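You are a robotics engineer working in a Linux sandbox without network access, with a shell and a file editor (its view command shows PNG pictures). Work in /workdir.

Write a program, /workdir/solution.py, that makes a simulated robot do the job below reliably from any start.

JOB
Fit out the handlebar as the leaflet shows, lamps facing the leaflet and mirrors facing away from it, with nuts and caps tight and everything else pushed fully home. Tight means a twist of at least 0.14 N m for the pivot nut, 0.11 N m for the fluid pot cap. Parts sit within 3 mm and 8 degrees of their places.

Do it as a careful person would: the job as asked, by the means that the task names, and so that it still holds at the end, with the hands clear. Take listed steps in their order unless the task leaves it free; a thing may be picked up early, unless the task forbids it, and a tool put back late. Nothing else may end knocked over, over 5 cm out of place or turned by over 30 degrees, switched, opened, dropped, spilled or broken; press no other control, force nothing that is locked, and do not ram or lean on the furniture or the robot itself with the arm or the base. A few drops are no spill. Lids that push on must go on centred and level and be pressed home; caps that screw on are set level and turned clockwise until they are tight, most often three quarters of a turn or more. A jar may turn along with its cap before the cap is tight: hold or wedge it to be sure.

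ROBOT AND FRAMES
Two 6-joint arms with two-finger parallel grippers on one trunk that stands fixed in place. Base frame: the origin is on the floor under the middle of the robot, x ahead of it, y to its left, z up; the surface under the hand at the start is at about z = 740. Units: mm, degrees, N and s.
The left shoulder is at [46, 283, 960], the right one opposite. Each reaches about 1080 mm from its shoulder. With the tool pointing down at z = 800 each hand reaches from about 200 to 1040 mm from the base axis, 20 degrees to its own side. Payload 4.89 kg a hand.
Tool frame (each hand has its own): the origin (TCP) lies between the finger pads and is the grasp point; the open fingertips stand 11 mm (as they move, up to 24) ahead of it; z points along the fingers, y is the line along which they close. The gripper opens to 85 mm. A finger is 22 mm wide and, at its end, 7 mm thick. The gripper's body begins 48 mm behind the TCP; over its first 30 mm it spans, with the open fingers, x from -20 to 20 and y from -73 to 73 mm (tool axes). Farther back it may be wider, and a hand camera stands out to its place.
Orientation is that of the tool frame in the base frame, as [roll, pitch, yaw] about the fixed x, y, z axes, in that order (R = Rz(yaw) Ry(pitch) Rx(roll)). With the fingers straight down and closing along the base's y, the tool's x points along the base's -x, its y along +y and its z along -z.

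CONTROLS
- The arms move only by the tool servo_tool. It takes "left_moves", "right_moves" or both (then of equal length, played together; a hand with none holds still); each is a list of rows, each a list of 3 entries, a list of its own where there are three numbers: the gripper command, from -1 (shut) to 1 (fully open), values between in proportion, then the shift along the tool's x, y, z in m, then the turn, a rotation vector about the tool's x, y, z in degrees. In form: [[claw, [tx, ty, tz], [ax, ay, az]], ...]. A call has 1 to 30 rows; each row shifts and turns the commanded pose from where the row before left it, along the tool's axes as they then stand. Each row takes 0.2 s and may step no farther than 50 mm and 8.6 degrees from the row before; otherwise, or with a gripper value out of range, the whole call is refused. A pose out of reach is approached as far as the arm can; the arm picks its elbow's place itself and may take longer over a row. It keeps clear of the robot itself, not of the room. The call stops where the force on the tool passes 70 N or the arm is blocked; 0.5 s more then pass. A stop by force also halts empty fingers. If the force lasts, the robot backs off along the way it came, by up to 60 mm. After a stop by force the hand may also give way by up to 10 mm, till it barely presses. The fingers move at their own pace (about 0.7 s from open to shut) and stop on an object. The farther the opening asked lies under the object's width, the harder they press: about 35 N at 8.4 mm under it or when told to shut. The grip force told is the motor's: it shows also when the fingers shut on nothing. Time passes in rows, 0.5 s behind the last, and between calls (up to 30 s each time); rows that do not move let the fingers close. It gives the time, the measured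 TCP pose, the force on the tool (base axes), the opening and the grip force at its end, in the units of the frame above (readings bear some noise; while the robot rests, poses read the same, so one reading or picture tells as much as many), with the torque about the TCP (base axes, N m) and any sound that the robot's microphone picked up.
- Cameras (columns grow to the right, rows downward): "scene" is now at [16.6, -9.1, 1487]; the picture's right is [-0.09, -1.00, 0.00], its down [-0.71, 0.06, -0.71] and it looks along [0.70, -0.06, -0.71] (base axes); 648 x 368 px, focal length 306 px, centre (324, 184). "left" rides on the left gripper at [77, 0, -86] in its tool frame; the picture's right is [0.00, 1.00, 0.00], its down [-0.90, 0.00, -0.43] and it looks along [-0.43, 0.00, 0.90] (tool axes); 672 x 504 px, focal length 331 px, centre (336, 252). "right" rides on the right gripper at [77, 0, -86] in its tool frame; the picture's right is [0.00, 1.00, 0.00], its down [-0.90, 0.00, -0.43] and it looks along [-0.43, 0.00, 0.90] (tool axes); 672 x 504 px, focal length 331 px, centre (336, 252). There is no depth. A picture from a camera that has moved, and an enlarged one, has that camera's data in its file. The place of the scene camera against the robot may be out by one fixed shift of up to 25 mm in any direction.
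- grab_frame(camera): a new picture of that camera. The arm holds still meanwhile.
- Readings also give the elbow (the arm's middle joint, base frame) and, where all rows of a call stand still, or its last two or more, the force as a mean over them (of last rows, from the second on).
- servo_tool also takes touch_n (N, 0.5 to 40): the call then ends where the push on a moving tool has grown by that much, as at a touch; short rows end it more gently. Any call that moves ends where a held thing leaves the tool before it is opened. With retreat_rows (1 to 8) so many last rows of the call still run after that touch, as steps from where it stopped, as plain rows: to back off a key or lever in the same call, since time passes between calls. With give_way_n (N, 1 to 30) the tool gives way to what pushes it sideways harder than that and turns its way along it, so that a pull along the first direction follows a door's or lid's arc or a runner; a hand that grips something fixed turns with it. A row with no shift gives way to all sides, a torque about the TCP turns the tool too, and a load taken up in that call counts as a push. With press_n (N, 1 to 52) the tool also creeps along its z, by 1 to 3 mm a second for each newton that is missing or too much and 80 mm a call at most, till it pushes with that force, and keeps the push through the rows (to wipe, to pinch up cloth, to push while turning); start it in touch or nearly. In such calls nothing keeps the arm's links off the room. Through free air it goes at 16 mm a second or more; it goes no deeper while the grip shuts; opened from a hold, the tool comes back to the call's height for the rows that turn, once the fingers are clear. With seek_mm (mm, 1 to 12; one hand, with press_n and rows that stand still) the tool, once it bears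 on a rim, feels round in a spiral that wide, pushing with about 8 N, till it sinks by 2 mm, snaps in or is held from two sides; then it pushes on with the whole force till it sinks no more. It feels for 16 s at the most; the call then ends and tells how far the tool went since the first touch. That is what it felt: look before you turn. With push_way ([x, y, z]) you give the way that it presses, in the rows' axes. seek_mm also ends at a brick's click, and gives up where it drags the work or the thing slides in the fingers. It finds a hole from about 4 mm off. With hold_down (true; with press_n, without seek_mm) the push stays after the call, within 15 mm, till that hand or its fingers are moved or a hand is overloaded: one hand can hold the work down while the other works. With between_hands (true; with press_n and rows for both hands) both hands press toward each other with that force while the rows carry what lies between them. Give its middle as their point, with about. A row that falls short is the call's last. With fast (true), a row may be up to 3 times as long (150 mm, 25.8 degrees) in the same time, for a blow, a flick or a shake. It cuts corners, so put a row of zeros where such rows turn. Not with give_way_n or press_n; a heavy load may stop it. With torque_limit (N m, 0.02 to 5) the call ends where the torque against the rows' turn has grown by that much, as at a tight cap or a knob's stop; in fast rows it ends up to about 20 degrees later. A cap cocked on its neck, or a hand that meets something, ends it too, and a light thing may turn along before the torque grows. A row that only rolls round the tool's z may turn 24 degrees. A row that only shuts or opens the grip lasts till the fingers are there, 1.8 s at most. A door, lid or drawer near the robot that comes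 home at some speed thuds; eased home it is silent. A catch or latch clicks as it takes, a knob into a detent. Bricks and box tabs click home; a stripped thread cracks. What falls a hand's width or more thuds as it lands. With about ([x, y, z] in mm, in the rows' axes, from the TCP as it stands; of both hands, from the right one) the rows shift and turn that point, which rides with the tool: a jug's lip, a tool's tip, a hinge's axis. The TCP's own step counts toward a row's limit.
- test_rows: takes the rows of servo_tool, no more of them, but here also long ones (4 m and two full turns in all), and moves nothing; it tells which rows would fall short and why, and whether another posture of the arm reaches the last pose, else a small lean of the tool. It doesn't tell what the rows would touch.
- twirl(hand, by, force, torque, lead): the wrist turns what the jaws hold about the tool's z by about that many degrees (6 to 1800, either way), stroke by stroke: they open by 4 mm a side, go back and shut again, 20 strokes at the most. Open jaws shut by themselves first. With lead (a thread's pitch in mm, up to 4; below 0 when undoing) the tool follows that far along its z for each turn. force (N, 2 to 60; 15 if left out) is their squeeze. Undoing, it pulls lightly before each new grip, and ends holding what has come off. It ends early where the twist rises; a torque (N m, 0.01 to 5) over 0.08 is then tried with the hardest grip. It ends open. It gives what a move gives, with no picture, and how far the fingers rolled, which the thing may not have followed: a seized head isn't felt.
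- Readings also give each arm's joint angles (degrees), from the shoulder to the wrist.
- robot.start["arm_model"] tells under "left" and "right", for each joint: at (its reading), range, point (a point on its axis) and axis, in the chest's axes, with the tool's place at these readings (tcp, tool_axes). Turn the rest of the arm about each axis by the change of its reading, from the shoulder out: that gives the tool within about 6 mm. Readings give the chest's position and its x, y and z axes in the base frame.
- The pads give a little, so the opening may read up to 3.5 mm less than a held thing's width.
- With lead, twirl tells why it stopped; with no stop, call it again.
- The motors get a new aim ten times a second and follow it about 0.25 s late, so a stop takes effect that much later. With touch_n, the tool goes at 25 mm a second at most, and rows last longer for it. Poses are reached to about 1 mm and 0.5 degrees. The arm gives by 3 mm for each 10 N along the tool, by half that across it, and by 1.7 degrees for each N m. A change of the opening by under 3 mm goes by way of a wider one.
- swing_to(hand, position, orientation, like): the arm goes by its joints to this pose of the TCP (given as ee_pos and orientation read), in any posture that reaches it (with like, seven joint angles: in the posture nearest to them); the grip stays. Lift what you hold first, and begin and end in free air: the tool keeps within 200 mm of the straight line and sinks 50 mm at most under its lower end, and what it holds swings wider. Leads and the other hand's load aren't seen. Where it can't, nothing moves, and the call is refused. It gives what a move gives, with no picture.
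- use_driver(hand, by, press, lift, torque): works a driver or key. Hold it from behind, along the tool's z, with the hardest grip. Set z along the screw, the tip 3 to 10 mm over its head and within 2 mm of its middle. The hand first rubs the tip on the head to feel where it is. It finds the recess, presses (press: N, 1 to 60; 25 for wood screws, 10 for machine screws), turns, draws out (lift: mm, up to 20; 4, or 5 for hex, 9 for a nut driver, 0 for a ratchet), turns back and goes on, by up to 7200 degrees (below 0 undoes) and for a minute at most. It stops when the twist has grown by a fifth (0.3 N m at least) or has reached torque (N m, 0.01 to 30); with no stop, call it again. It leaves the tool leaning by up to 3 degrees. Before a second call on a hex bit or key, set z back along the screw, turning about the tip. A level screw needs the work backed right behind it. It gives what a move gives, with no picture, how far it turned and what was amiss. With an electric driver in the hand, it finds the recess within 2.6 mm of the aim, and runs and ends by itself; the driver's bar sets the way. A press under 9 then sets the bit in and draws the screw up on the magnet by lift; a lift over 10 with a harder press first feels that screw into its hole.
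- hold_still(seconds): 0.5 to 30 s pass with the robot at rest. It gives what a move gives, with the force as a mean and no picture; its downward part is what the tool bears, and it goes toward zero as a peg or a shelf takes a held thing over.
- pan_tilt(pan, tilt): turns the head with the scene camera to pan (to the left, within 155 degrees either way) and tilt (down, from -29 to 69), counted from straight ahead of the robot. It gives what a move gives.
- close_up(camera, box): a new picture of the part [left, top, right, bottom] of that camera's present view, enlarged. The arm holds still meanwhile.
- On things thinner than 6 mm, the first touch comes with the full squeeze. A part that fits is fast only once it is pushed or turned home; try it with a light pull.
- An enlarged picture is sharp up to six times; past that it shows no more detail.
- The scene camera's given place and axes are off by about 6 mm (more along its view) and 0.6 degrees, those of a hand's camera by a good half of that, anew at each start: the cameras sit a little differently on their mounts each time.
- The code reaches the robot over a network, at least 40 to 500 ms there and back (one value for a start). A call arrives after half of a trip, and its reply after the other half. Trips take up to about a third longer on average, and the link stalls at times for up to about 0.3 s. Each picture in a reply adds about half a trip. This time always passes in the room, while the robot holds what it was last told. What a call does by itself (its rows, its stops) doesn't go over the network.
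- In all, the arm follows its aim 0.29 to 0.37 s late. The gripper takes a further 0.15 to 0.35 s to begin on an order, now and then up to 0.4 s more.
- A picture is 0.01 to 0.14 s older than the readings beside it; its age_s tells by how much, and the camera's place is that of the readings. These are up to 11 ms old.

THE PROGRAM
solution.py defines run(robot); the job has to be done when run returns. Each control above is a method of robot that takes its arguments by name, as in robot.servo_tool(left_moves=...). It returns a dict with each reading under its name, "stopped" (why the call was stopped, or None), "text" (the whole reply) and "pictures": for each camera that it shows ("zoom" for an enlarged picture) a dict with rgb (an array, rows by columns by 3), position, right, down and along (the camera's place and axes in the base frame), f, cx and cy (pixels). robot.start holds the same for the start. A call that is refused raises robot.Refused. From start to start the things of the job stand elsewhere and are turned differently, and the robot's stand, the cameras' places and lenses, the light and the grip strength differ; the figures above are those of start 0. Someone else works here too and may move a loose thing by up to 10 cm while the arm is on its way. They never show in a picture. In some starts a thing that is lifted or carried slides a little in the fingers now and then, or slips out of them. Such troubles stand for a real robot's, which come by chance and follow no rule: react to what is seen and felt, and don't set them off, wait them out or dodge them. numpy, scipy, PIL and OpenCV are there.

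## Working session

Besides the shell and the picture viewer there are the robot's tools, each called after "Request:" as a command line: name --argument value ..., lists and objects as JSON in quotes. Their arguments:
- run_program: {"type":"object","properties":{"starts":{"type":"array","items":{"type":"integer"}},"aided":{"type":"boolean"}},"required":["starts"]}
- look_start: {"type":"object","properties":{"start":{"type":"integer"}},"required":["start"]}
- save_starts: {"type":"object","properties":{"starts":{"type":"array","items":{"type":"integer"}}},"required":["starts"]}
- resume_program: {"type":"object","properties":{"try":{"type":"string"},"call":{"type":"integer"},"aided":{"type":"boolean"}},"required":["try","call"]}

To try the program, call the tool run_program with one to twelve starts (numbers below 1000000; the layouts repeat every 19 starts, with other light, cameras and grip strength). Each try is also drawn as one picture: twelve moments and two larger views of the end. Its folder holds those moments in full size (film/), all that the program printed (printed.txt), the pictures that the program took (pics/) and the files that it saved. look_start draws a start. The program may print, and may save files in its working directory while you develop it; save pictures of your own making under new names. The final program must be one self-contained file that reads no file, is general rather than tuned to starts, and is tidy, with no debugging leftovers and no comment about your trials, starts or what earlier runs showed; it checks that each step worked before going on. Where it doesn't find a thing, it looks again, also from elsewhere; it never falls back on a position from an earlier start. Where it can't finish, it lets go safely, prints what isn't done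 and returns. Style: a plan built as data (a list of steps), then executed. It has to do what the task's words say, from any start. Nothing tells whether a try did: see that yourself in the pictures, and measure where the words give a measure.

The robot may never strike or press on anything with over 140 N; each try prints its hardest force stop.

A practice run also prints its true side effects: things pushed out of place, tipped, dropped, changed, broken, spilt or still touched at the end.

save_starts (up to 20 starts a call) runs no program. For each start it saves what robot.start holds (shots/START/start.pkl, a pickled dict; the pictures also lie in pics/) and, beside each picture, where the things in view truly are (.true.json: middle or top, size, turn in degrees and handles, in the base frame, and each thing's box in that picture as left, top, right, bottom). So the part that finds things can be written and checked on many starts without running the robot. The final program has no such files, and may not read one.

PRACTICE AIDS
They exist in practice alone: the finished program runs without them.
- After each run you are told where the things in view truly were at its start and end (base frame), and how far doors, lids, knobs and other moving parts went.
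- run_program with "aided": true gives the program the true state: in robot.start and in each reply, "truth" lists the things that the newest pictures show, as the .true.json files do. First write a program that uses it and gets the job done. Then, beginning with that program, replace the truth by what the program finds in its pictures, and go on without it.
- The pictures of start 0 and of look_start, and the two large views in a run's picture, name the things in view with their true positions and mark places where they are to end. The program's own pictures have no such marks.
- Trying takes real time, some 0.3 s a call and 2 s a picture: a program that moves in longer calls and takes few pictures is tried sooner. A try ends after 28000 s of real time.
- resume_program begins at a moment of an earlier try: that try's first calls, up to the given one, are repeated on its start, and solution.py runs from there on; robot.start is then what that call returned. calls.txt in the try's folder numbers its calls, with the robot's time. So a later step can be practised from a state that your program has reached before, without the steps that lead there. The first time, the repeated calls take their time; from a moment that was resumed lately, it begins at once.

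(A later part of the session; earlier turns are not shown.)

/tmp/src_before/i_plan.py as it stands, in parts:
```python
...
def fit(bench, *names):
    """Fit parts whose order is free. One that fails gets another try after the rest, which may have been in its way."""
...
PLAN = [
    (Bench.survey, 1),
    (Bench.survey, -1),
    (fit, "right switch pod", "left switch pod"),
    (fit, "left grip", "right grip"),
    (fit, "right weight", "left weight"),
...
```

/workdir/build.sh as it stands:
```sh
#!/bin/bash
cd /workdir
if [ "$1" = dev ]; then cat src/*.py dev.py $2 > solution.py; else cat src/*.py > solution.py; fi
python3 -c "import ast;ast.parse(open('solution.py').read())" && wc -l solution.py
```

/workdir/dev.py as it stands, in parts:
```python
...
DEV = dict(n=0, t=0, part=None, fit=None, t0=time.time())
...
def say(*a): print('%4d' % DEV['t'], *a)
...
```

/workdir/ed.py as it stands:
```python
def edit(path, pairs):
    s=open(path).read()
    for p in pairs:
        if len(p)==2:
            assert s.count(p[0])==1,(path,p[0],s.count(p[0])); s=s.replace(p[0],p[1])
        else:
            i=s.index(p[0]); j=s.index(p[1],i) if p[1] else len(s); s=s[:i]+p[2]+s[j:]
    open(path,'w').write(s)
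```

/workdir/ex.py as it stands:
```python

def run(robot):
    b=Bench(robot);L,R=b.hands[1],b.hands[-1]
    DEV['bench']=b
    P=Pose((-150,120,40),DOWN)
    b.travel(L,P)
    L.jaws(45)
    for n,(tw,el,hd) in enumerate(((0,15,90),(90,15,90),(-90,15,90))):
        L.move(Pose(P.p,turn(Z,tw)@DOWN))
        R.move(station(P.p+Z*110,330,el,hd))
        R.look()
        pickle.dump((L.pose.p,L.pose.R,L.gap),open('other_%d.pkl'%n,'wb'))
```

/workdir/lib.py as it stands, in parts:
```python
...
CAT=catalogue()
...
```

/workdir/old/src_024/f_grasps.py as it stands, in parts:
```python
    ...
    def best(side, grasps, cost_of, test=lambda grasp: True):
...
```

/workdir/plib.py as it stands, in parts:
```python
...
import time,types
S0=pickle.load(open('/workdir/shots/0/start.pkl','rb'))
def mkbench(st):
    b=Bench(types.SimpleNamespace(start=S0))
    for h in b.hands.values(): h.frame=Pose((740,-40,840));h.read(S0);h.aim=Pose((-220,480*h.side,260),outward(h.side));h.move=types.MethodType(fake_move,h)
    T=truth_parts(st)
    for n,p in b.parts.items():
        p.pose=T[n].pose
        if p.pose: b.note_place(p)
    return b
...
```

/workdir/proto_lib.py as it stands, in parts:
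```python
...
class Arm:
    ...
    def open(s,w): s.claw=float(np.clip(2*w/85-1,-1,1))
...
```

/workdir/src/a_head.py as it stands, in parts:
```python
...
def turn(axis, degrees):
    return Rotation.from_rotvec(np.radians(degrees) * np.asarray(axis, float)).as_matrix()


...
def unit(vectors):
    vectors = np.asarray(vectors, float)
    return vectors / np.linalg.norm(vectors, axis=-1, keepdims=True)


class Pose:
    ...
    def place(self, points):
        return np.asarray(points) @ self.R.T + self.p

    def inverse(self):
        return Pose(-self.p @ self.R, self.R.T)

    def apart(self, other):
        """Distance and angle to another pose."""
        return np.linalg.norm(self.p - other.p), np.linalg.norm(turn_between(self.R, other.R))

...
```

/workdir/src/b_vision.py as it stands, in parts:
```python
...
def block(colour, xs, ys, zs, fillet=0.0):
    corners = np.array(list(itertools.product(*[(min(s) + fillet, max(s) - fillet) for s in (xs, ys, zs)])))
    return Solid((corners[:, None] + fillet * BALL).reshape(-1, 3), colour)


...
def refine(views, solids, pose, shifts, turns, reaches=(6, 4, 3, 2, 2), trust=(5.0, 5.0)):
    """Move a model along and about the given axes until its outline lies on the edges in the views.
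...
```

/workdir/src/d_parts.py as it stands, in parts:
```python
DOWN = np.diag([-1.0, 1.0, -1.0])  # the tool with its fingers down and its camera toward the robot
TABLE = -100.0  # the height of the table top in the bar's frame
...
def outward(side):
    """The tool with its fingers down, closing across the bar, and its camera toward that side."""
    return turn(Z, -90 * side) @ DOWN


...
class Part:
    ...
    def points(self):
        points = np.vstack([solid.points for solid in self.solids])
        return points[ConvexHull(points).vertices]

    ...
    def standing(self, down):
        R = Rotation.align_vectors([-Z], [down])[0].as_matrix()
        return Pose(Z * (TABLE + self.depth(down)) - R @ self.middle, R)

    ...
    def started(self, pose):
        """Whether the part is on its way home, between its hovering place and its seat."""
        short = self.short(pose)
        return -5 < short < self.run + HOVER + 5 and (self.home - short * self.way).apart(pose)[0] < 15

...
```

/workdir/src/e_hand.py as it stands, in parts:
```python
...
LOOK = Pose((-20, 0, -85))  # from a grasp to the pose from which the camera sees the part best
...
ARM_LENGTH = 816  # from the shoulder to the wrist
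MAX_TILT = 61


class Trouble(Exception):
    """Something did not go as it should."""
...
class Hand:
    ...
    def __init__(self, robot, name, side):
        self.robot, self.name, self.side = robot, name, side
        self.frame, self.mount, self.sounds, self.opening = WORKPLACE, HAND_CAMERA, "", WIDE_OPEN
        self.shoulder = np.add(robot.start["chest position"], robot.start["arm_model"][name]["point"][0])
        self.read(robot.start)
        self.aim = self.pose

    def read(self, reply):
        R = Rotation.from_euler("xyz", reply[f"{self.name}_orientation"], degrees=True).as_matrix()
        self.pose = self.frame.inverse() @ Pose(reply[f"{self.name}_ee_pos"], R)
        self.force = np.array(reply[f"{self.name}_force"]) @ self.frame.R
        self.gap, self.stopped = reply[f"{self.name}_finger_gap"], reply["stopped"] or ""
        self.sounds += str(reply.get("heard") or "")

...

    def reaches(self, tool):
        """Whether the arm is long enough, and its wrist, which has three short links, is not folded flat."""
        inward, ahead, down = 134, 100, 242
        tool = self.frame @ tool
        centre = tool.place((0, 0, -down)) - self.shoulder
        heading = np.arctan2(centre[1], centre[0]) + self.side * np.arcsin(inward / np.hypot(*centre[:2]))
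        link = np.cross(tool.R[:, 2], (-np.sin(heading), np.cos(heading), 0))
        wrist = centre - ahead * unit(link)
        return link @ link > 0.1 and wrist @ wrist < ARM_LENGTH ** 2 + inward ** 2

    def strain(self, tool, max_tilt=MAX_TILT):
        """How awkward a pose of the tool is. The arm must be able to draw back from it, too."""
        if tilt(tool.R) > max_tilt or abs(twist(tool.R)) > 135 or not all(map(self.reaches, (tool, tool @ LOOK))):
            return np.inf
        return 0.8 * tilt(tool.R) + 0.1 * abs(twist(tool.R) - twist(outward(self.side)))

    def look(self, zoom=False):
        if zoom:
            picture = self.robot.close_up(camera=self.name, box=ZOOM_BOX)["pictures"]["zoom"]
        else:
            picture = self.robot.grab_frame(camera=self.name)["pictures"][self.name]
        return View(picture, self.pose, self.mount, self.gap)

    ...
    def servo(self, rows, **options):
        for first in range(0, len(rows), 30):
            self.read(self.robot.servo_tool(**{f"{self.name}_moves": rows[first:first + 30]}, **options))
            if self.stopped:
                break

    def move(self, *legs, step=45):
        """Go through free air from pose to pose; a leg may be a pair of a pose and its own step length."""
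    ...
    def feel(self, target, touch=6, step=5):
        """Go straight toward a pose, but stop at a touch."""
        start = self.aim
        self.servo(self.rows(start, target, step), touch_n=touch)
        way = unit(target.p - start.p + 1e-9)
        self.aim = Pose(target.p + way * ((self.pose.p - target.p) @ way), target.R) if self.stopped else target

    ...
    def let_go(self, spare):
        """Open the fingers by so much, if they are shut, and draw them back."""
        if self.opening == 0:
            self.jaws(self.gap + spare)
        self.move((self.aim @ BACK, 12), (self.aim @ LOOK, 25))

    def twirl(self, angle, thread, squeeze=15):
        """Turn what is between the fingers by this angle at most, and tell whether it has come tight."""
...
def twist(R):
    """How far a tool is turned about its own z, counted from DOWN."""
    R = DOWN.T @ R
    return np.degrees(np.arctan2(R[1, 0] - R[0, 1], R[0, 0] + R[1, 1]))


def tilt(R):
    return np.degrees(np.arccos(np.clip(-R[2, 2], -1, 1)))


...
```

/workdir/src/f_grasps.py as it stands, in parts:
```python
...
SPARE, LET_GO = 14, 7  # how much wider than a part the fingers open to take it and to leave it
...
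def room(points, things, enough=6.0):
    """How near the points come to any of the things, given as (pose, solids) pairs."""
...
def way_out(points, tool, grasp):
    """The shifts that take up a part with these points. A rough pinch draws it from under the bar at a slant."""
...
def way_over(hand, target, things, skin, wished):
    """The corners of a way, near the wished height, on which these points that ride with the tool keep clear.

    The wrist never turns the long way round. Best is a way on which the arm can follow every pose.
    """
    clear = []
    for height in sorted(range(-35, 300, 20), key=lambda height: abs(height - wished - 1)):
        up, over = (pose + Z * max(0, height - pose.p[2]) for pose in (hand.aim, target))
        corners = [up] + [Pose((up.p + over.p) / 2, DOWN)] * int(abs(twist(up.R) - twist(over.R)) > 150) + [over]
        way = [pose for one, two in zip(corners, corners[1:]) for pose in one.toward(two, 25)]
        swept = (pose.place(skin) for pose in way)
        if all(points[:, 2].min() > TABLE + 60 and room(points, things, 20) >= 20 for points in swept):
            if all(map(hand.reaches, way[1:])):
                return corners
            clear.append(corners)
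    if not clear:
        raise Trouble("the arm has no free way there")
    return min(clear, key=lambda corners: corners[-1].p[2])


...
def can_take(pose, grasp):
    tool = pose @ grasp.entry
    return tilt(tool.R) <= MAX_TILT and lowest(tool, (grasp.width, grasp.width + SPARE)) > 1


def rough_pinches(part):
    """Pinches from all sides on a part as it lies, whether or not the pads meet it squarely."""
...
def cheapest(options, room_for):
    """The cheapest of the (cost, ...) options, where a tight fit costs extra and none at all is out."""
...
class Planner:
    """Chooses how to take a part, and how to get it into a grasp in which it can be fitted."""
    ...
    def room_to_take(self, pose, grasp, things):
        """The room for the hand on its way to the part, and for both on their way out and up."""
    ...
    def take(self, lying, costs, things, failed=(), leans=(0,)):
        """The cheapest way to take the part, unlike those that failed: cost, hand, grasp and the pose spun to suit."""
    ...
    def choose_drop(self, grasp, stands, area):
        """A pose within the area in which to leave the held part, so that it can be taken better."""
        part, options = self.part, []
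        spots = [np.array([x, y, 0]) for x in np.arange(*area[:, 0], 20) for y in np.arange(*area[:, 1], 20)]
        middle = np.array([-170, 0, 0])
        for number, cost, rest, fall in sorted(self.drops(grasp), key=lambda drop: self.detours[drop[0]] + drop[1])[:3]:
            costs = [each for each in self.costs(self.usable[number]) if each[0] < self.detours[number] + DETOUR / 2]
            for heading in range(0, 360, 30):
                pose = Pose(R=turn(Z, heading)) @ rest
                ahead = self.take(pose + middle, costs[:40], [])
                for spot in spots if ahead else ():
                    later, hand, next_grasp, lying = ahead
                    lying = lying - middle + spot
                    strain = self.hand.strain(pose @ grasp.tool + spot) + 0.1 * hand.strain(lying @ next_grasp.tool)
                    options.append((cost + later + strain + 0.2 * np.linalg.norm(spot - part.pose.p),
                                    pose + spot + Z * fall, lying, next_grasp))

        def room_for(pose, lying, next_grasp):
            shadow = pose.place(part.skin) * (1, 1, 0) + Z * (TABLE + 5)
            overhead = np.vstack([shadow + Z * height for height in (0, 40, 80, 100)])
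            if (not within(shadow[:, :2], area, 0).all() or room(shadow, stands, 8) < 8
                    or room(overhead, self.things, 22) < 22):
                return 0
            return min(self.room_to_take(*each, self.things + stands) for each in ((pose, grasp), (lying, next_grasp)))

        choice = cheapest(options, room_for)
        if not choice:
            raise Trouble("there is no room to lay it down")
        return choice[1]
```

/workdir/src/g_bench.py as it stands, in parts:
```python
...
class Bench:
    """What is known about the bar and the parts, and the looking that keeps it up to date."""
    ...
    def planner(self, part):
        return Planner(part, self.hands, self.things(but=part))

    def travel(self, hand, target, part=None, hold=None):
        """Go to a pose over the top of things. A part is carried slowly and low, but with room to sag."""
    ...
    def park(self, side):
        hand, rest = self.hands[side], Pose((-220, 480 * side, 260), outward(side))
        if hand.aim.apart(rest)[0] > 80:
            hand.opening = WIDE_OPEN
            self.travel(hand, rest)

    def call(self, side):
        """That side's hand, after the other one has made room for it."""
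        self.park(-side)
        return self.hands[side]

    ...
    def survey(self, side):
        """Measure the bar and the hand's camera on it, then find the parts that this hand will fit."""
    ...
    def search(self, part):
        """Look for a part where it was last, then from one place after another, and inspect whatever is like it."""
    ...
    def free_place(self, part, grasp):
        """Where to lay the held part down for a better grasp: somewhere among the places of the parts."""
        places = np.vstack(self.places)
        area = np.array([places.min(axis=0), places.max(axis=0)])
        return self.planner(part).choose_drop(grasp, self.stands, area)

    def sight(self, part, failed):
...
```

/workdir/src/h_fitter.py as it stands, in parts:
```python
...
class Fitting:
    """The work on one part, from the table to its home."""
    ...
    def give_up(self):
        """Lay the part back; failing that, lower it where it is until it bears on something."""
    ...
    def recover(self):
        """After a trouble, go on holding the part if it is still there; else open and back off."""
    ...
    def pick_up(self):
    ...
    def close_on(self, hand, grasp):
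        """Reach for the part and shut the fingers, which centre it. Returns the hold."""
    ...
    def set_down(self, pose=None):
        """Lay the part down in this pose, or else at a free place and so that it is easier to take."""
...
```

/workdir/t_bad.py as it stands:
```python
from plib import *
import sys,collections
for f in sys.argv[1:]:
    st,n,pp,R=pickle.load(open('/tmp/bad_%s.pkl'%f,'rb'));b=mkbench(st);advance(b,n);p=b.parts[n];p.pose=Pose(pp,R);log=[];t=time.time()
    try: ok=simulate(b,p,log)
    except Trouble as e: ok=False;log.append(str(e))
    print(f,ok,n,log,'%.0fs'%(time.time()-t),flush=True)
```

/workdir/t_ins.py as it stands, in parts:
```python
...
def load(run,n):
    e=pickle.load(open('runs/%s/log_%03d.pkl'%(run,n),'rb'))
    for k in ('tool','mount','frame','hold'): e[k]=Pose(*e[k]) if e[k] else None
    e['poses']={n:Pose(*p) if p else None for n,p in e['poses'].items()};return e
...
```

View /workdir/pics/v.png

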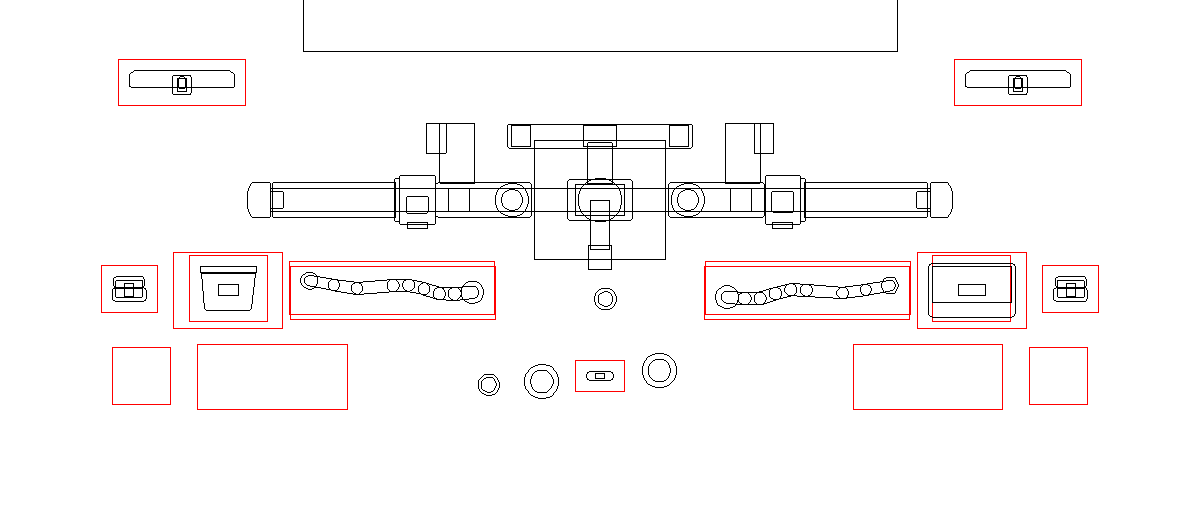

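```bash
cd /workdir; python3 - <<'E'
import pickle
s=pickle.load(open('shots/0/start.pkl','rb'))
for h in ('left','right'): print(s['arm_model'][h]['range'],s['arm_model'][h]['at'])
from ed import edit
edit('src/e_hand.py',[("MAX_TILT = 61\n","MAX_TILT, MAX_TWIST = 61, 168\n"),
("""        if tilt(tool.R) > max_tilt or abs(twist(tool.R)) > 135 or not all(map(self.reaches, (tool, tool @ LOOK))):
            return np.inf
        return 0.8 * tilt(tool.R) + 0.1 * abs(twist(tool.R) - twist(outward(self.side)))
""","""        slope, roll = tilt(tool.R), twist(tool.R)
        if slope > max_tilt or abs(roll) > MAX_TWIST or not all(map(self.reaches, (tool, tool @ LOOK))):
            return np.inf
        return 0.8 * slope + 0.1 * abs(roll - twist(outward(self.side))) + max(0, abs(roll) - 135)
""")])
edit('src/f_grasps.py',[("""        corners = [up] + [Pose((up.p + over.p) / 2, DOWN)] * int(abs(twist(up.R) - twist(over.R)) > 150) + [over]
""","""        far_round = abs(twist(up.R) - twist(over.R)) > 150 or up.apart(over)[1] > 140
        corners = [up, Pose((up.p + over.p) / 2, DOWN), over] if far_round else [up, over]
"""),
("""        choice = cheapest(options, room_for)
        if not choice:
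            raise Trouble("there is no room to lay it down")
        return choice[1]
""","""        return cheapest(options, room_for)
""")])
edit('src/g_bench.py',[('''"""Where to lay the held part down for a better grasp: somewhere among the places of the parts."""''','''"""Where to lay the held part down for a better grasp: among the places of the parts, best beside the stands."""'''),
("""        return self.planner(part).choose_drop(grasp, self.stands, area)
""","""        planner = self.planner(part)
        choice = planner.choose_drop(grasp, self.stands, area) or planner.choose_drop(grasp, [], area)
        if not choice:
            raise Trouble("there is no room to lay it down")
        return choice[1]
""")])
E
python3 - <<'E'
from plib import *
p=CAT['right nut']
for k,x in enumerate((13,22,28)):
    P=Pose((x,-175,0))@[r for r in p.rests if r.R[2,2]<-.9][0];pickle.dump((15,'right nut',P.p,P.R),open('/tmp/bad_n%d.pkl'%k,'wb'))
E
(timeout 560 python3 t_bad.py n0 n1 n2 u_1_2 u_1_13 u_2_2 > /tmp/a0 2>&1 &  timeout 560 python3 t_bad.py u_1_1 u_2_9 u_1_26 > /tmp/a1 2>&1; wait); cat /tmp/a0 /tmp/a1; cat t_plan.py
```

```text
[[-170.0, 170.0], [-95.0, 112.0], [0.0, 0.0], [2.0, 164.0], [-66.0, 273.0], [-170.0, 170.0], [-175.0, 175.0]] [5.74, -4.03, 0.0, 92.88, 88.86, 90.0, 5.74]
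[[-170.0, 170.0], [-95.0, 112.0], [0.0, 0.0], [2.0, 164.0], [-66.0, 273.0], [-170.0, 170.0], [-175.0, 175.0]] [12.35, 3.39, 0.0, 96.36, 99.75, 90.0, 12.35]
n0 True right nut ['r ROUGH19 c0 l0 t48 w-14', 'lay [-158.0, -183.0]', 'r c92 l0 t30 w-74', 'lay [-158.0, -203.0]', 'r c0 l0 t0 w-89', 'fit'] 19s
n1 True right nut ['r ROUGH19 c-3 l0 t59 w165', 'lay [-158.0, -163.0]', 'r c110 l0 t60 w-104', 'lay [-158.0, -143.0]', 'r c0 l0 t0 w-89', 'fit'] 17s
n2 True right nut ['r ROUGH19 c-3 l0 t59 w165', 'lay [-158.0, -163.0]', 'r c110 l0 t60 w-104', 'lay [-158.0, -143.0]', 'r c0 l0 t0 w-89', 'fit'] 17s
u_1_2 False left cap ['no grasp'] 8s
u_1_13 True left cap ['l ROUGH24 c17 l0 t59 w-165', 'lay [-193.0, 97.0]', 'l c62 l0 t59 w-105', 'lay [-193.0, 137.0]', 'l c0 l0 t0 w89', 'fit'] 20s
u_2_2 False right cap ['no grasp'] 4s
u_1_1 True left lever ['l ROUGH20 c35 l0 t34 w30', 'lay [-153.0, 217.0]', 'l c32 l0 t0 w120', 'fit'] 43s
u_2_9 True right mirror ['r ROUGH19 c84 l0 t34 w-14', 'lay [-152.0, -303.0]', 'l c75 l0 t17 w90', 'meet c0 t57/57 w-91/-88', 'fit'] 24s
u_1_26 True right lever ['r ROUGH15 c37 l0 t48 w0', 'lay [-156.0, -163.0]', 'l c210 l0 t0 w119', 'meet c125 t70/70 w69/-69', 'fit'] 45s
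from plib import *
import sys
for st in map(int,sys.argv[1:]):
    b=mkbench(st);print('start',st)
    for n in ORDER:
        p=b.parts[n];log=[];t=time.time()
        if not p.pose: print(n,'unknown');continue
        try: ok=simulate(b,p,log)
        except Trouble as e: ok=False;log.append(str(e));p.pose=p.home
        if st==0 or not ok or len(log)>2 or ' c0 l0' not in log[0]: print('  ',n,log,'%.1fs'%(time.time()-t))
```

```bash
cd /workdir; python3 - <<'E'
from ed import edit
edit('src/e_hand.py',[("    def reaches(self, tool):","    def strain(",'''    def reaches(self, tool):
        """Whether the arm is long enough, and its wrist, with its three short links, neither folded flat nor wound up."""
        inward, ahead, down = 134, 100, 242
        tool = self.frame @ tool
        centre = tool.place((0, 0, -down)) - self.shoulder
        heading = np.arctan2(centre[1], centre[0]) + self.side * np.arcsin(inward / np.hypot(*centre[:2]))
        link = np.cross(tool.R[:, 2], (-np.sin(heading), np.cos(heading), 0))
        wrist = centre - ahead * unit(link)
        roll = np.degrees(np.arctan2(link @ tool.R[:, 1], -link @ tool.R[:, 0]))
        return (link @ link > 0.1 and wrist @ wrist < ARM_LENGTH ** 2 + inward ** 2
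                and abs(roll) < MAX_TWIST and abs(roll - twist(tool.R)) < 180)

''')])
E
python3 - <<'E'
from plib import *
from scipy.optimize import least_squares
def fk(m,q,chest):
    P=Pose(m['tcp'],np.array(m['tool_axes']).T)
    for pt,ax,d in list(zip(m['point'],m['axis'],np.array(q)-m['at']))[::-1]:
        P=Pose(pt)@Pose(R=turn(ax,d))@Pose(-np.array(pt))@P
    return P+chest
b=mkbench(0);rng=np.random.default_rng(0)
for side in (1,-1):
    h=b.hands[side];m=S0['arm_model'][h.name]
    for i in range(5):
        q=np.array(m['at'])+rng.uniform(-1,1,7)*[20,15,0,15,40,40,165];T=fk(m,q,np.array(S0['chest position']))
        centre=T.place((0,0,-242))-h.shoulder;hd=np.arctan2(centre[1],centre[0])+side*np.arcsin(134/np.hypot(*centre[:2]));link=np.cross(T.R[:,2],(-np.sin(hd),np.cos(hd),0))
        print(side,'q6 %.1f roll %.1f twist %.1f tilt %d'%(q[6],np.degrees(np.arctan2(link@T.R[:,1],-link@T.R[:,0])),twist(T.R),tilt(T.R)))
E
(timeout 560 python3 t_bad.py n0 n1 n2 u_1_13 > /tmp/a0 2>&1 &  timeout 560 python3 t_plan.py 0 1 10 15 > /tmp/a1 2>&1; wait); cat /tmp/a0 /tmp/a1
```

```text
1 q6 40.9 roll -40.9 twist -44.2 tilt 54
1 q6 -148.2 roll 148.2 twist 176.8 tilt 56
1 q6 -149.9 roll 149.9 twist 164.4 tilt 9
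1 q6 164.4 roll -164.4 twist -167.2 tilt 42
1 q6 14.1 roll -14.1 twist 3.9 tilt 34
-1 q6 -46.4 roll -46.4 twist -52.4 tilt 24
-1 q6 -124.9 roll -124.9 twist -143.6 tilt 30
-1 q6 -103.1 roll -103.1 twist -121.8 tilt 56
-1 q6 -122.7 roll -122.7 twist -132.4 tilt 24
-1 q6 -117.8 roll -117.8 twist -138.5 tilt 51
n0 True right nut ['r ROUGH19 c0 l0 t48 w-14', 'lay [-158.0, -183.0]', 'r c92 l0 t30 w-74', 'lay [-158.0, -203.0]', 'r c0 l0 t0 w-89', 'fit'] 21s
n1 True right nut ['r ROUGH19 c-3 l0 t59 w-165', 'lay [-158.0, -163.0]', 'r c110 l0 t60 w-104', 'lay [-158.0, -143.0]', 'r c0 l0 t0 w-89', 'fit'] 19s
n2 False right nut ['no grasp'] 7s
u_1_13 False left cap ['no grasp'] 5s
start 0
   right switch pod ['r c0 l0 t0 w-86', 'fit'] 2.3s
   left switch pod ['l c0 l0 t0 w77', 'fit'] 1.7s
   left grip ['l c0 l0 t0 w89', 'fit'] 3.6s
   right grip ['r c0 l0 t0 w-89', 'fit'] 3.5s
   right weight ['r c0 l0 t0 w-89', 'fit'] 1.3s
   left weight ['l c0 l0 t0 w89', 'fit'] 1.3s
   left lever ['l c0 l0 t0 w89', 'fit'] 1.0s
   right lever ['r c0 l0 t0 w-89', 'fit'] 1.2s
   right nut ['r c0 l0 t0 w-89', 'fit'] 0.3s
   left nut ['l c0 l0 t0 w89', 'fit'] 0.5s
   left cap ['l c0 l0 t0 w89', 'fit'] 0.3s
   right cap ['r c0 l0 t0 w-14', 'fit'] 0.4s
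   key ['l c0 l0 t0 w89', 'fit'] 1.4s
   display ['r c0 l0 t0 w-89', 'fit'] 1.4s
   right indicator ['r c0 l0 t0 w-89', 'fit'] 1.2s
   left indicator ['l c0 l0 t0 w89', 'fit'] 1.2s
   headlamp ['l c0 l0 t0 w89', 'fit'] 1.0s
   left mirror ['l c0 l0 t39 w0', 'fit'] 1.3s
   right mirror ['r c0 l0 t39 w0', 'fit'] 1.5s
start 1
start 10
start 15
```

```bash
cd /workdir; awk '{print $1,$2,$4}' runs/030_start205/calls.txt | awk '$1>170 && $1<225' | tr '\n' ';' | sed 's/servo_tool/s/g; s/grab_frame/PIC/g'; echo
python3 - <<'E'
from plib import *
b=mkbench(15)
S=[(s[0].points.min(0).round().tolist(),s[0].points.max(0).round().tolist()) for _,s in b.stands]
open('ex.py','w').write('''

# ---- practice: go on from a moment of an earlier try
def run(robot):
    b = Bench(robot); names = [n for a, *ns in PLAN if a is fit for n in ns]
    first = 'right nut' if robot.start['time'] < 1000 else 'display'
    for h in b.hands.values(): h.opening = h.gap
    b.survey(1); b.survey(-1)
    b.stands = [(Pose(), [block(None, *zip(lo, hi))]) for lo, hi in %r]
    b.places.append(np.array([[-211, -443], [117, 443]]))
    for n in names[:names.index(first)]: b.parts[n].pose, b.parts[n].fitted, b.parts[n].lost = b.parts[n].home, True, False
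    b.parts[first].pose, b.parts[first].lost = Pose((0, -170, -50)), True
    try: fit(b, first)
    except Trouble as t: print('FAILED', t)
    b.park(1); b.park(-1)
'''%S)
E
./build.sh dev ex.py
```

```text
171 577.5 s;172 578.0 PIC;173 581.4 s;174 587.2 s;175 587.8 PIC;176 592.0 s;177 593.8 s;178 595.6 s;179 597.0 s;180 598.9 s;181 601.6 s;182 602.2 PIC;183 607.5 s;184 608.0 PIC;185 611.3 s;186 614.6 s;187 616.5 s;188 617.1 PIC;189 620.4 s;190 624.6 s;191 626.9 s;192 630.1 s;193 635.3 s;194 635.8 PIC;195 638.9 s;196 639.4 PIC;197 643.5 s;198 644.1 PIC;199 649.0 s;200 649.5 PIC;201 650.4 close_up;202 655.0 s;203 655.5 PIC;204 656.3 close_up;205 660.9 s;206 661.6 PIC;207 662.6 close_up;208 685.0 s;209 685.6 PIC;210 689.0 s;211 689.5 PIC;212 693.6 s;213 694.1 PIC;214 698.9 s;215 699.5 PIC;216 700.4 close_up;217 705.0 s;218 705.5 PIC;219 706.2 close_up;220 710.9 s;221 711.4 PIC;222 712.1 close_up;223 735.9 s;224 741.4 s;
1826 solution.py
```

Request:
resume_program --try "030_start205" --call 193 --aided true

```text
start 205: the program ran to its end; ended at 1229 s after 125 calls; force stops 0; side effects: none; picture: runs/031_start205/film.png
truly, at the start (base frame, mm): ribbed grip middle [579.0, 258.0, 764.0], turned 180.0 degrees; brake lever middle [660.0, 148.0, 755.0], turned 90.0 degrees; ribbed grip middle [579.0, -338.0, 764.0], turned 0.0 degrees; brake lever middle [651.0, -228.0, 755.0], turned -94.0 degrees; bar-end weight middle [580.0, 376.0, 764.0], turned -180.0 degrees; yellow-button switch pod middle [547.0, 117.0, 764.0], turned -171.0 degrees; bar-end weight middle [580.0, -456.0, 764.0], turned 0.0 degrees; red-button switch pod middle [564.0, -215.0, 766.0], turned 16.0 degrees; handlebar mirror middle [846.0, 340.0, 836.0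], turned -90.0 degrees; pivot nut middle [607.0, 80.0, 750.0], turned -58.0 degrees; fluid pot cap middle [596.0, 29.0, 747.0], turned -94.0 degrees; indicator lamp middle [659.0, 388.0, 770.0], turned -90.0 degrees; handlebar mirror middle [846.0, -420.0, 836.0], turned -90.0 degrees; pivot nut middle [634.0, -42.0, 750.0], turned -97.0 degrees; fluid pot cap middle [542.0, -120.0, 747.0], turned -105.0 degrees; indicator lamp middle [659.0, -468.0, 770.0], turned -90.0 degrees
truly, at the end (base frame, mm): ribbed grip middle [740.0, 201.0, 839.0], turned -180.0 degrees; brake lever middle [800.0, 160.0, 835.0], turned 91.0 degrees; ribbed grip middle [740.0, -280.0, 839.0], turned 0.0 degrees; brake lever middle [800.0, -241.0, 840.0], turned -92.0 degrees; bar-end weight middle [740.0, 264.0, 840.0], turned -180.0 degrees; yellow-button switch pod middle [738.0, 126.0, 842.0], turned 180.0 degrees; bar-end weight middle [740.0, -344.0, 840.0], turned 0.0 degrees; red-button switch pod middle [739.0, -206.0, 844.0], turned 0.0 degrees; handlebar mirror middle [846.0, 340.0, 836.0], turned -90.0 degrees; pivot nut middle [607.0, 80.0, 750.0], turned -58.0 degrees; fluid pot cap middle [596.0, 29.0, 747.0], turned -94.0 degrees; indicator lamp middle [659.0, 388.0, 770.0], turned -90.0 degrees; handlebar mirror middle [846.0, -420.0, 836.0], turned -90.0 degrees; pivot nut middle [796.0, -168.0, 856.0], turned 154.0 degrees; fluid pot cap middle [542.0, -120.0, 747.0], turned -105.0 degrees; indicator lamp middle [659.0, -468.0, 770.0], turned -90.0 degrees
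-176.0, -89.0] -> 0.98 [14.4, -175.9, -80.7] [0.4, 180.0, -0.0] down [0.0, -0.0, 1.0] cpu 7
 827    #25 sight true [753.0, -215.0, 750.0] 101.0 180 minus est [-0.8, 0.9, 1.4]
 827    sighted right [17.2, -174.2, -80.7] [0.4, 180.0, -0.0] grasp cost 2.3623997556895153 lean 0 w 18.29264967642095 tilt 48 twist -14
 836    #26 note_looks true [753.0, -215.0, 750.0] 101.0 179 minus est [-3.5, -1.2, 1.4]
 836    looks 0.32 [-0.2, 0.2, -1.0] [0.0, 0.2, 0.0]
 840    picked gap 20.0
 840    SET DOWN None
 854    #27 measure_hold true [586.0, -221.0, 778.0] 164.0 90 minus est [-0.2, 1.4, 2.8]
 862    laid [-149.5, -172.3, -90.9] [49.1, -84.7, 69.5] down [-0.97, 0.26, -0.0]
 862    SEARCH right nut
 885    inspected #34 [-152.0, -181.0, -89.0] -> 0.88 [-148.9, -170.8, -89.8] [28.4, -101.2, 91.6] down [-0.71, 0.71, 0.0] cpu 10
 905    #35 sight true [588.0, -220.0, 750.0] 164.0 90 minus est [-0.1, 0.2, 0.3]
 905    sighted right [-148.8, -169.9, -89.8] [89.5, -11.1, -11.1] grasp cost 92.0 lean 0 w 20 tilt 30 twist -75
 914    #36 note_looks true [588.0, -219.0, 750.0] 164.0 90 minus est [0.3, 0.1, 0.3]
 914    looks 0.71 [-0.3, 0.7, 0.3] [0.2, -0.2, -0.0]
 918    picked gap 20.5
 918    SET DOWN None
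 932    #37 measure_hold true [567.0, -202.0, 775.0] -166.0 2 minus est [0.4, 0.8, -0.1]
 941    laid [-172.7, -163.5, -99.6] [0.0, -0.2, 14.9] down [-0.0, 0.0, -1.0]
 941    SEARCH right nut
 964    inspected #44 [-172.0, -163.0, -91.0] -> 0.97 [-172.7, -163.8, -100.3] [0.0, 0.0, 0.9] down [-0.0, -0.0, -1.0] cpu 11
 984    #45 sight true [567.0, -203.0, 750.0] -165.0 0 minus est [0.2, 0.2, 0.6]
 984    sighted right [-173.0, -163.4, -100.3] [0.0, 0.0, 0.8] grasp cost 0.0 lean 0 w 20 tilt 0 twist -90
 994    #46 note_looks true [566.0, -203.0, 750.0] -165.0 0 minus est [0.1, -0.2, 0.6]
 994    looks 0.78 [-0.6, 0.5, 0.3] [0.2, -0.4, 0.0]
 998    picked gap 20.5
1003    #47 measure_hold true [794.0, -168.0, 882.0] -165.0 1 minus est [-0.1, 0.5, 1.3]
1006    feel [0.5, 0.2, 6.0] F [6, 1, -2] gap 20.5 S
1024    seek [0.3, 0.6, 5.7] F [2, -12, 3] gap 20.5 
1068       rolled 720.0
1120       rolled 720.0
1171       rolled 620.0
1171    twirl 2060 False () [56.3, -127.7, 38.8] [-15.2, 178.1, -0.5] 31.1
1214       rolled 127.0
1214    STOP the twist at the wrist rose to the torque asked for [56.4, -127.7, 37.4] [-16.0, -179.1, 0.1] 31.2
1214    twirl 300 True (15,) [56.4, -127.7, 37.4] [-16.0, -179.1, 0.1] 31.2
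1217    home? match 0.87 short 1.2
1223    lever out of line by 0.2
```

```bash
cd /workdir; cat > under.py <<'E'

# ---- practice: put parts under the bar, so that getting them out can be tried
import random, os
def short_screw(self):
    self.part.pose, self.hold = self.held, None
    self.hand.twirl(200, self.part.thread)
Fitting.screw_on = short_screw
Fitting.out_of_line = lambda s, l: 0
_check_home = Fitting.check_home
Fitting.check_home = lambda F, fast: None if F.part.thread else _check_home(F, fast)
def plan_stow(bench, part, rng):
    hand, pl = bench.hands[part.side], bench.planner(part); best = None; n = 0
    pins = [g for g in rough_pinches(part) if can_take(part.pose, g) and 30 < tilt((part.pose @ g.tool).R) < 52 and hand.strain(part.pose @ g.tool) < 100]
    for g in sorted(pins, key=lambda g: g.cost + rng.uniform(0, 25)):
        if pl.room_to_take(part.pose, g, pl.things) < 3: continue
        z = (part.pose @ g.tool).R[:, 2]; base = part.pose - part.pose.place(part.middle) * (1, 1, 0)
        for _ in range(25):
            x = rng.uniform(-30, 15)
            if best and x < best[0]: continue
            T = Pose((x, part.side * rng.uniform(100, 240), 0), turn(Z, rng.uniform(-35, 35) - np.degrees(np.arctan2(z[1], z[0])))) @ base
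            if hand.strain(T @ g.tool) < 100 and room(T.place(part.skin), pl.things + bench.stands) > 1 and pl.room_to_take(T, g, pl.things) > 3: best = x, g, T
        n += 1
        if n > 5 and best: break
    return best
def stow(bench, name, rng):
    part = bench.parts[name]; F = DEV['fit'] = Fitting(bench, name); say('STOW', name)
    if part.on_stand:
        F.pick_up(); F.set_down(); bench.search(part)
    _, g, T = plan_stow(bench, part, rng); F.hand = hand = bench.call(part.side); F.grasp = g; hand.opening = g.width + SPARE
    part.pose = refine([bench.look(hand, part, part.pose @ g.entry @ LOOK)], part.solids, part.pose, [X, Y], [Z])
    F.hold = F.close_on(hand, g); say('   stow pinch', round(g.width), round(g.cost), 'gap', hand.gap)
    hand.move(hand.aim + 3 * Z, hand.aim + 40 * Z, step=12)
    tool = T @ F.hold.inverse(); out = [tool + s for s in way_out(T.place(part.skin), tool, g)]
    bench.travel(hand, out[-1], part, F.hold); hand.move(out[1], step=12); hand.feel(out[0] - Z)
    part.pose, part.lost, F.hold = F.held, True, None; hand.let_go(LET_GO); say('   STOWED', part.pose.place(part.middle).round().tolist())
_choose = Planner.choose_grasp
def choose_grasp(self, failed):
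    if self.part.name in DEV.get('force', ()) and self.part.pose.place(self.part.middle)[0] > -45 and not self.part.started(self.part.pose):
        r = self.take(self.part.pose, [(g.cost, self.hand, g) for g in rough_pinches(self.part)], self.things, failed)
        if r: say('   ROUGH'); return r
    return _choose(self, failed)
Planner.choose_grasp = choose_grasp
GROUPS = [['right lever', 'key'], ['display', 'left cap'], ['left indicator', 'headlamp'], ['right switch pod', 'right grip'], ['left mirror', 'left weight']]
def claim():
    for i in range(len(GROUPS)):
        try: os.mkdir('/tmp/claim_%s_%d' % (TAG, i)); return GROUPS[i]
        except FileExistsError: pass
    return GROUPS[0]
TAG = 'u1'
def run(robot):
    rng = random.Random(str(robot.start['left_ee_pos']) + str(robot.start['left_force']))
    bench = Bench(robot); out = []
    bench.survey(1); bench.survey(-1)
    group = claim(); print('GROUP', group)
    for name in group:
        try: stow(bench, name, rng)
        except (Trouble, TypeError) as t:
            print('STOW FAILED', name, t); F = DEV['fit']; F.recover()
            if F.hold: F.give_up()
        DEV['force'] = [name]
        try: fit(bench, name); out.append(f'{name} ok')
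        except (Trouble, robot.Refused) as t:
            print('FAILED', name, t); out.append(name + ' FAILED')
    for side in bench.hands:
        with suppress(Trouble): bench.park(side)
    print('\n' * 3 + ' ' * 2500); print(out)
E
./build.sh dev under.py
cat > t_stow.py <<'E'
from plib import *
import random
src=open('under.py').read();exec(src[src.index('def plan_stow'):src.index('def stow')])
import sys
for n in sys.argv[1:]:
    b=mkbench(3);p=b.parts[n];t=time.time()
    if p.on_stand:
        c=b.planner(p).choose_grasp([]);P=b.free_place(p,c[2]);p.pose=P-Z*(P.place(p.points)[:,2].min()-TABLE)
    r=plan_stow(b,p,random.Random(1));print(n,r and (round(r[0]),round(r[1].width),(-r[2].R[2]).round(1)),'%.0fs'%(time.time()-t),flush=True)
E
(timeout 200 python3 t_stow.py 'right lever' key display 'left cap' 'left indicator' > /tmp/a0 2>&1 &  timeout 200 python3 t_stow.py headlamp 'right switch pod' 'right grip' 'left mirror' 'left weight' > /tmp/a1 2>&1; wait); cat /tmp/a0 /tmp/a1
```

```text
1877 solution.py
right lever (-29, 13, array([-0., -0., -1.])) 23s
Traceback (most recent call last):
  File "/workdir/t_stow.py", line 8, in <module>
    c=b.planner(p).choose_grasp([]);P=b.free_place(p,c[2]);p.pose=P-Z*(P.place(p.points)[:,2].min()-TABLE)
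                                      ~~~~~~~~~~~~^^^^^^^^
  File "<string>", line 1342, in free_place
lib.Trouble: there is no room to lay it down
Traceback (most recent call last):
  File "/workdir/t_stow.py", line 8, in <module>
    c=b.planner(p).choose_grasp([]);P=b.free_place(p,c[2]);p.pose=P-Z*(P.place(p.points)[:,2].min()-TABLE)
                                      ~~~~~~~~~~~~^^^^^^^^
  File "<string>", line 1342, in free_place
lib.Trouble: there is no room to lay it down
```

```bash
cd /workdir; python3 - <<'E'
from ed import edit
edit('under.py',[("        F.pick_up(); F.set_down(); bench.search(part)\n","""        F.pick_up()
        if any(k in name for k in ('lever', 'grip', 'mirror', 'weight')): F.set_down()
        else:
            P = part.standing(unit((rng.choice((.6, -.6)), 0, -1))); F.set_down(Pose((15, 385 * part.side, 1), turn(Z, rng.uniform(-20, 20))) @ P)
        bench.search(part)
""")])
edit('t_stow.py',[("    if p.on_stand:\n","    if not any(k in n for k in ('lever','grip','mirror','weight')) and p.on_stand: p.pose=Pose((15,385*p.side,0))@[r for r in p.rests if abs(r.R[2,0])>.5][0]\n    elif p.on_stand:\n")])
E
./build.sh dev under.py
(timeout 200 python3 t_stow.py  key display 'left cap' 'left indicator' > /tmp/a0 2>&1 &  timeout 200 python3 t_stow.py headlamp 'right switch pod' 'right grip' 'left mirror' 'left weight' > /tmp/a1 2>&1; wait); cat /tmp/a0 /tmp/a1
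```

```text
1881 solution.py
key (9, 48, array([ 1., -0., -0.])) 2s
display (10, 48, array([ 0.6, -0. , -0.8])) 3s
left cap (-1, 31, array([-0., -0., -1.])) 1s
left indicator (5, 50, array([-1., -0., -0.])) 1s
headlamp (0, 76, array([-1., -0., -0.])) 5s
right switch pod (13, 53, array([-0., -0., -1.])) 1s
right grip (8, 41, array([-0., -0., -1.])) 30s
left mirror None 34s
left weight (9, 35, array([-0., -0., -1.])) 13s
```

```bash
cd /workdir; sed -i "s/\['left mirror', 'left weight'\]/['left weight', 'left lever']/" under.py; ./build.sh dev under.py; cp -r src old/src_032
```

```text
1881 solution.py
```

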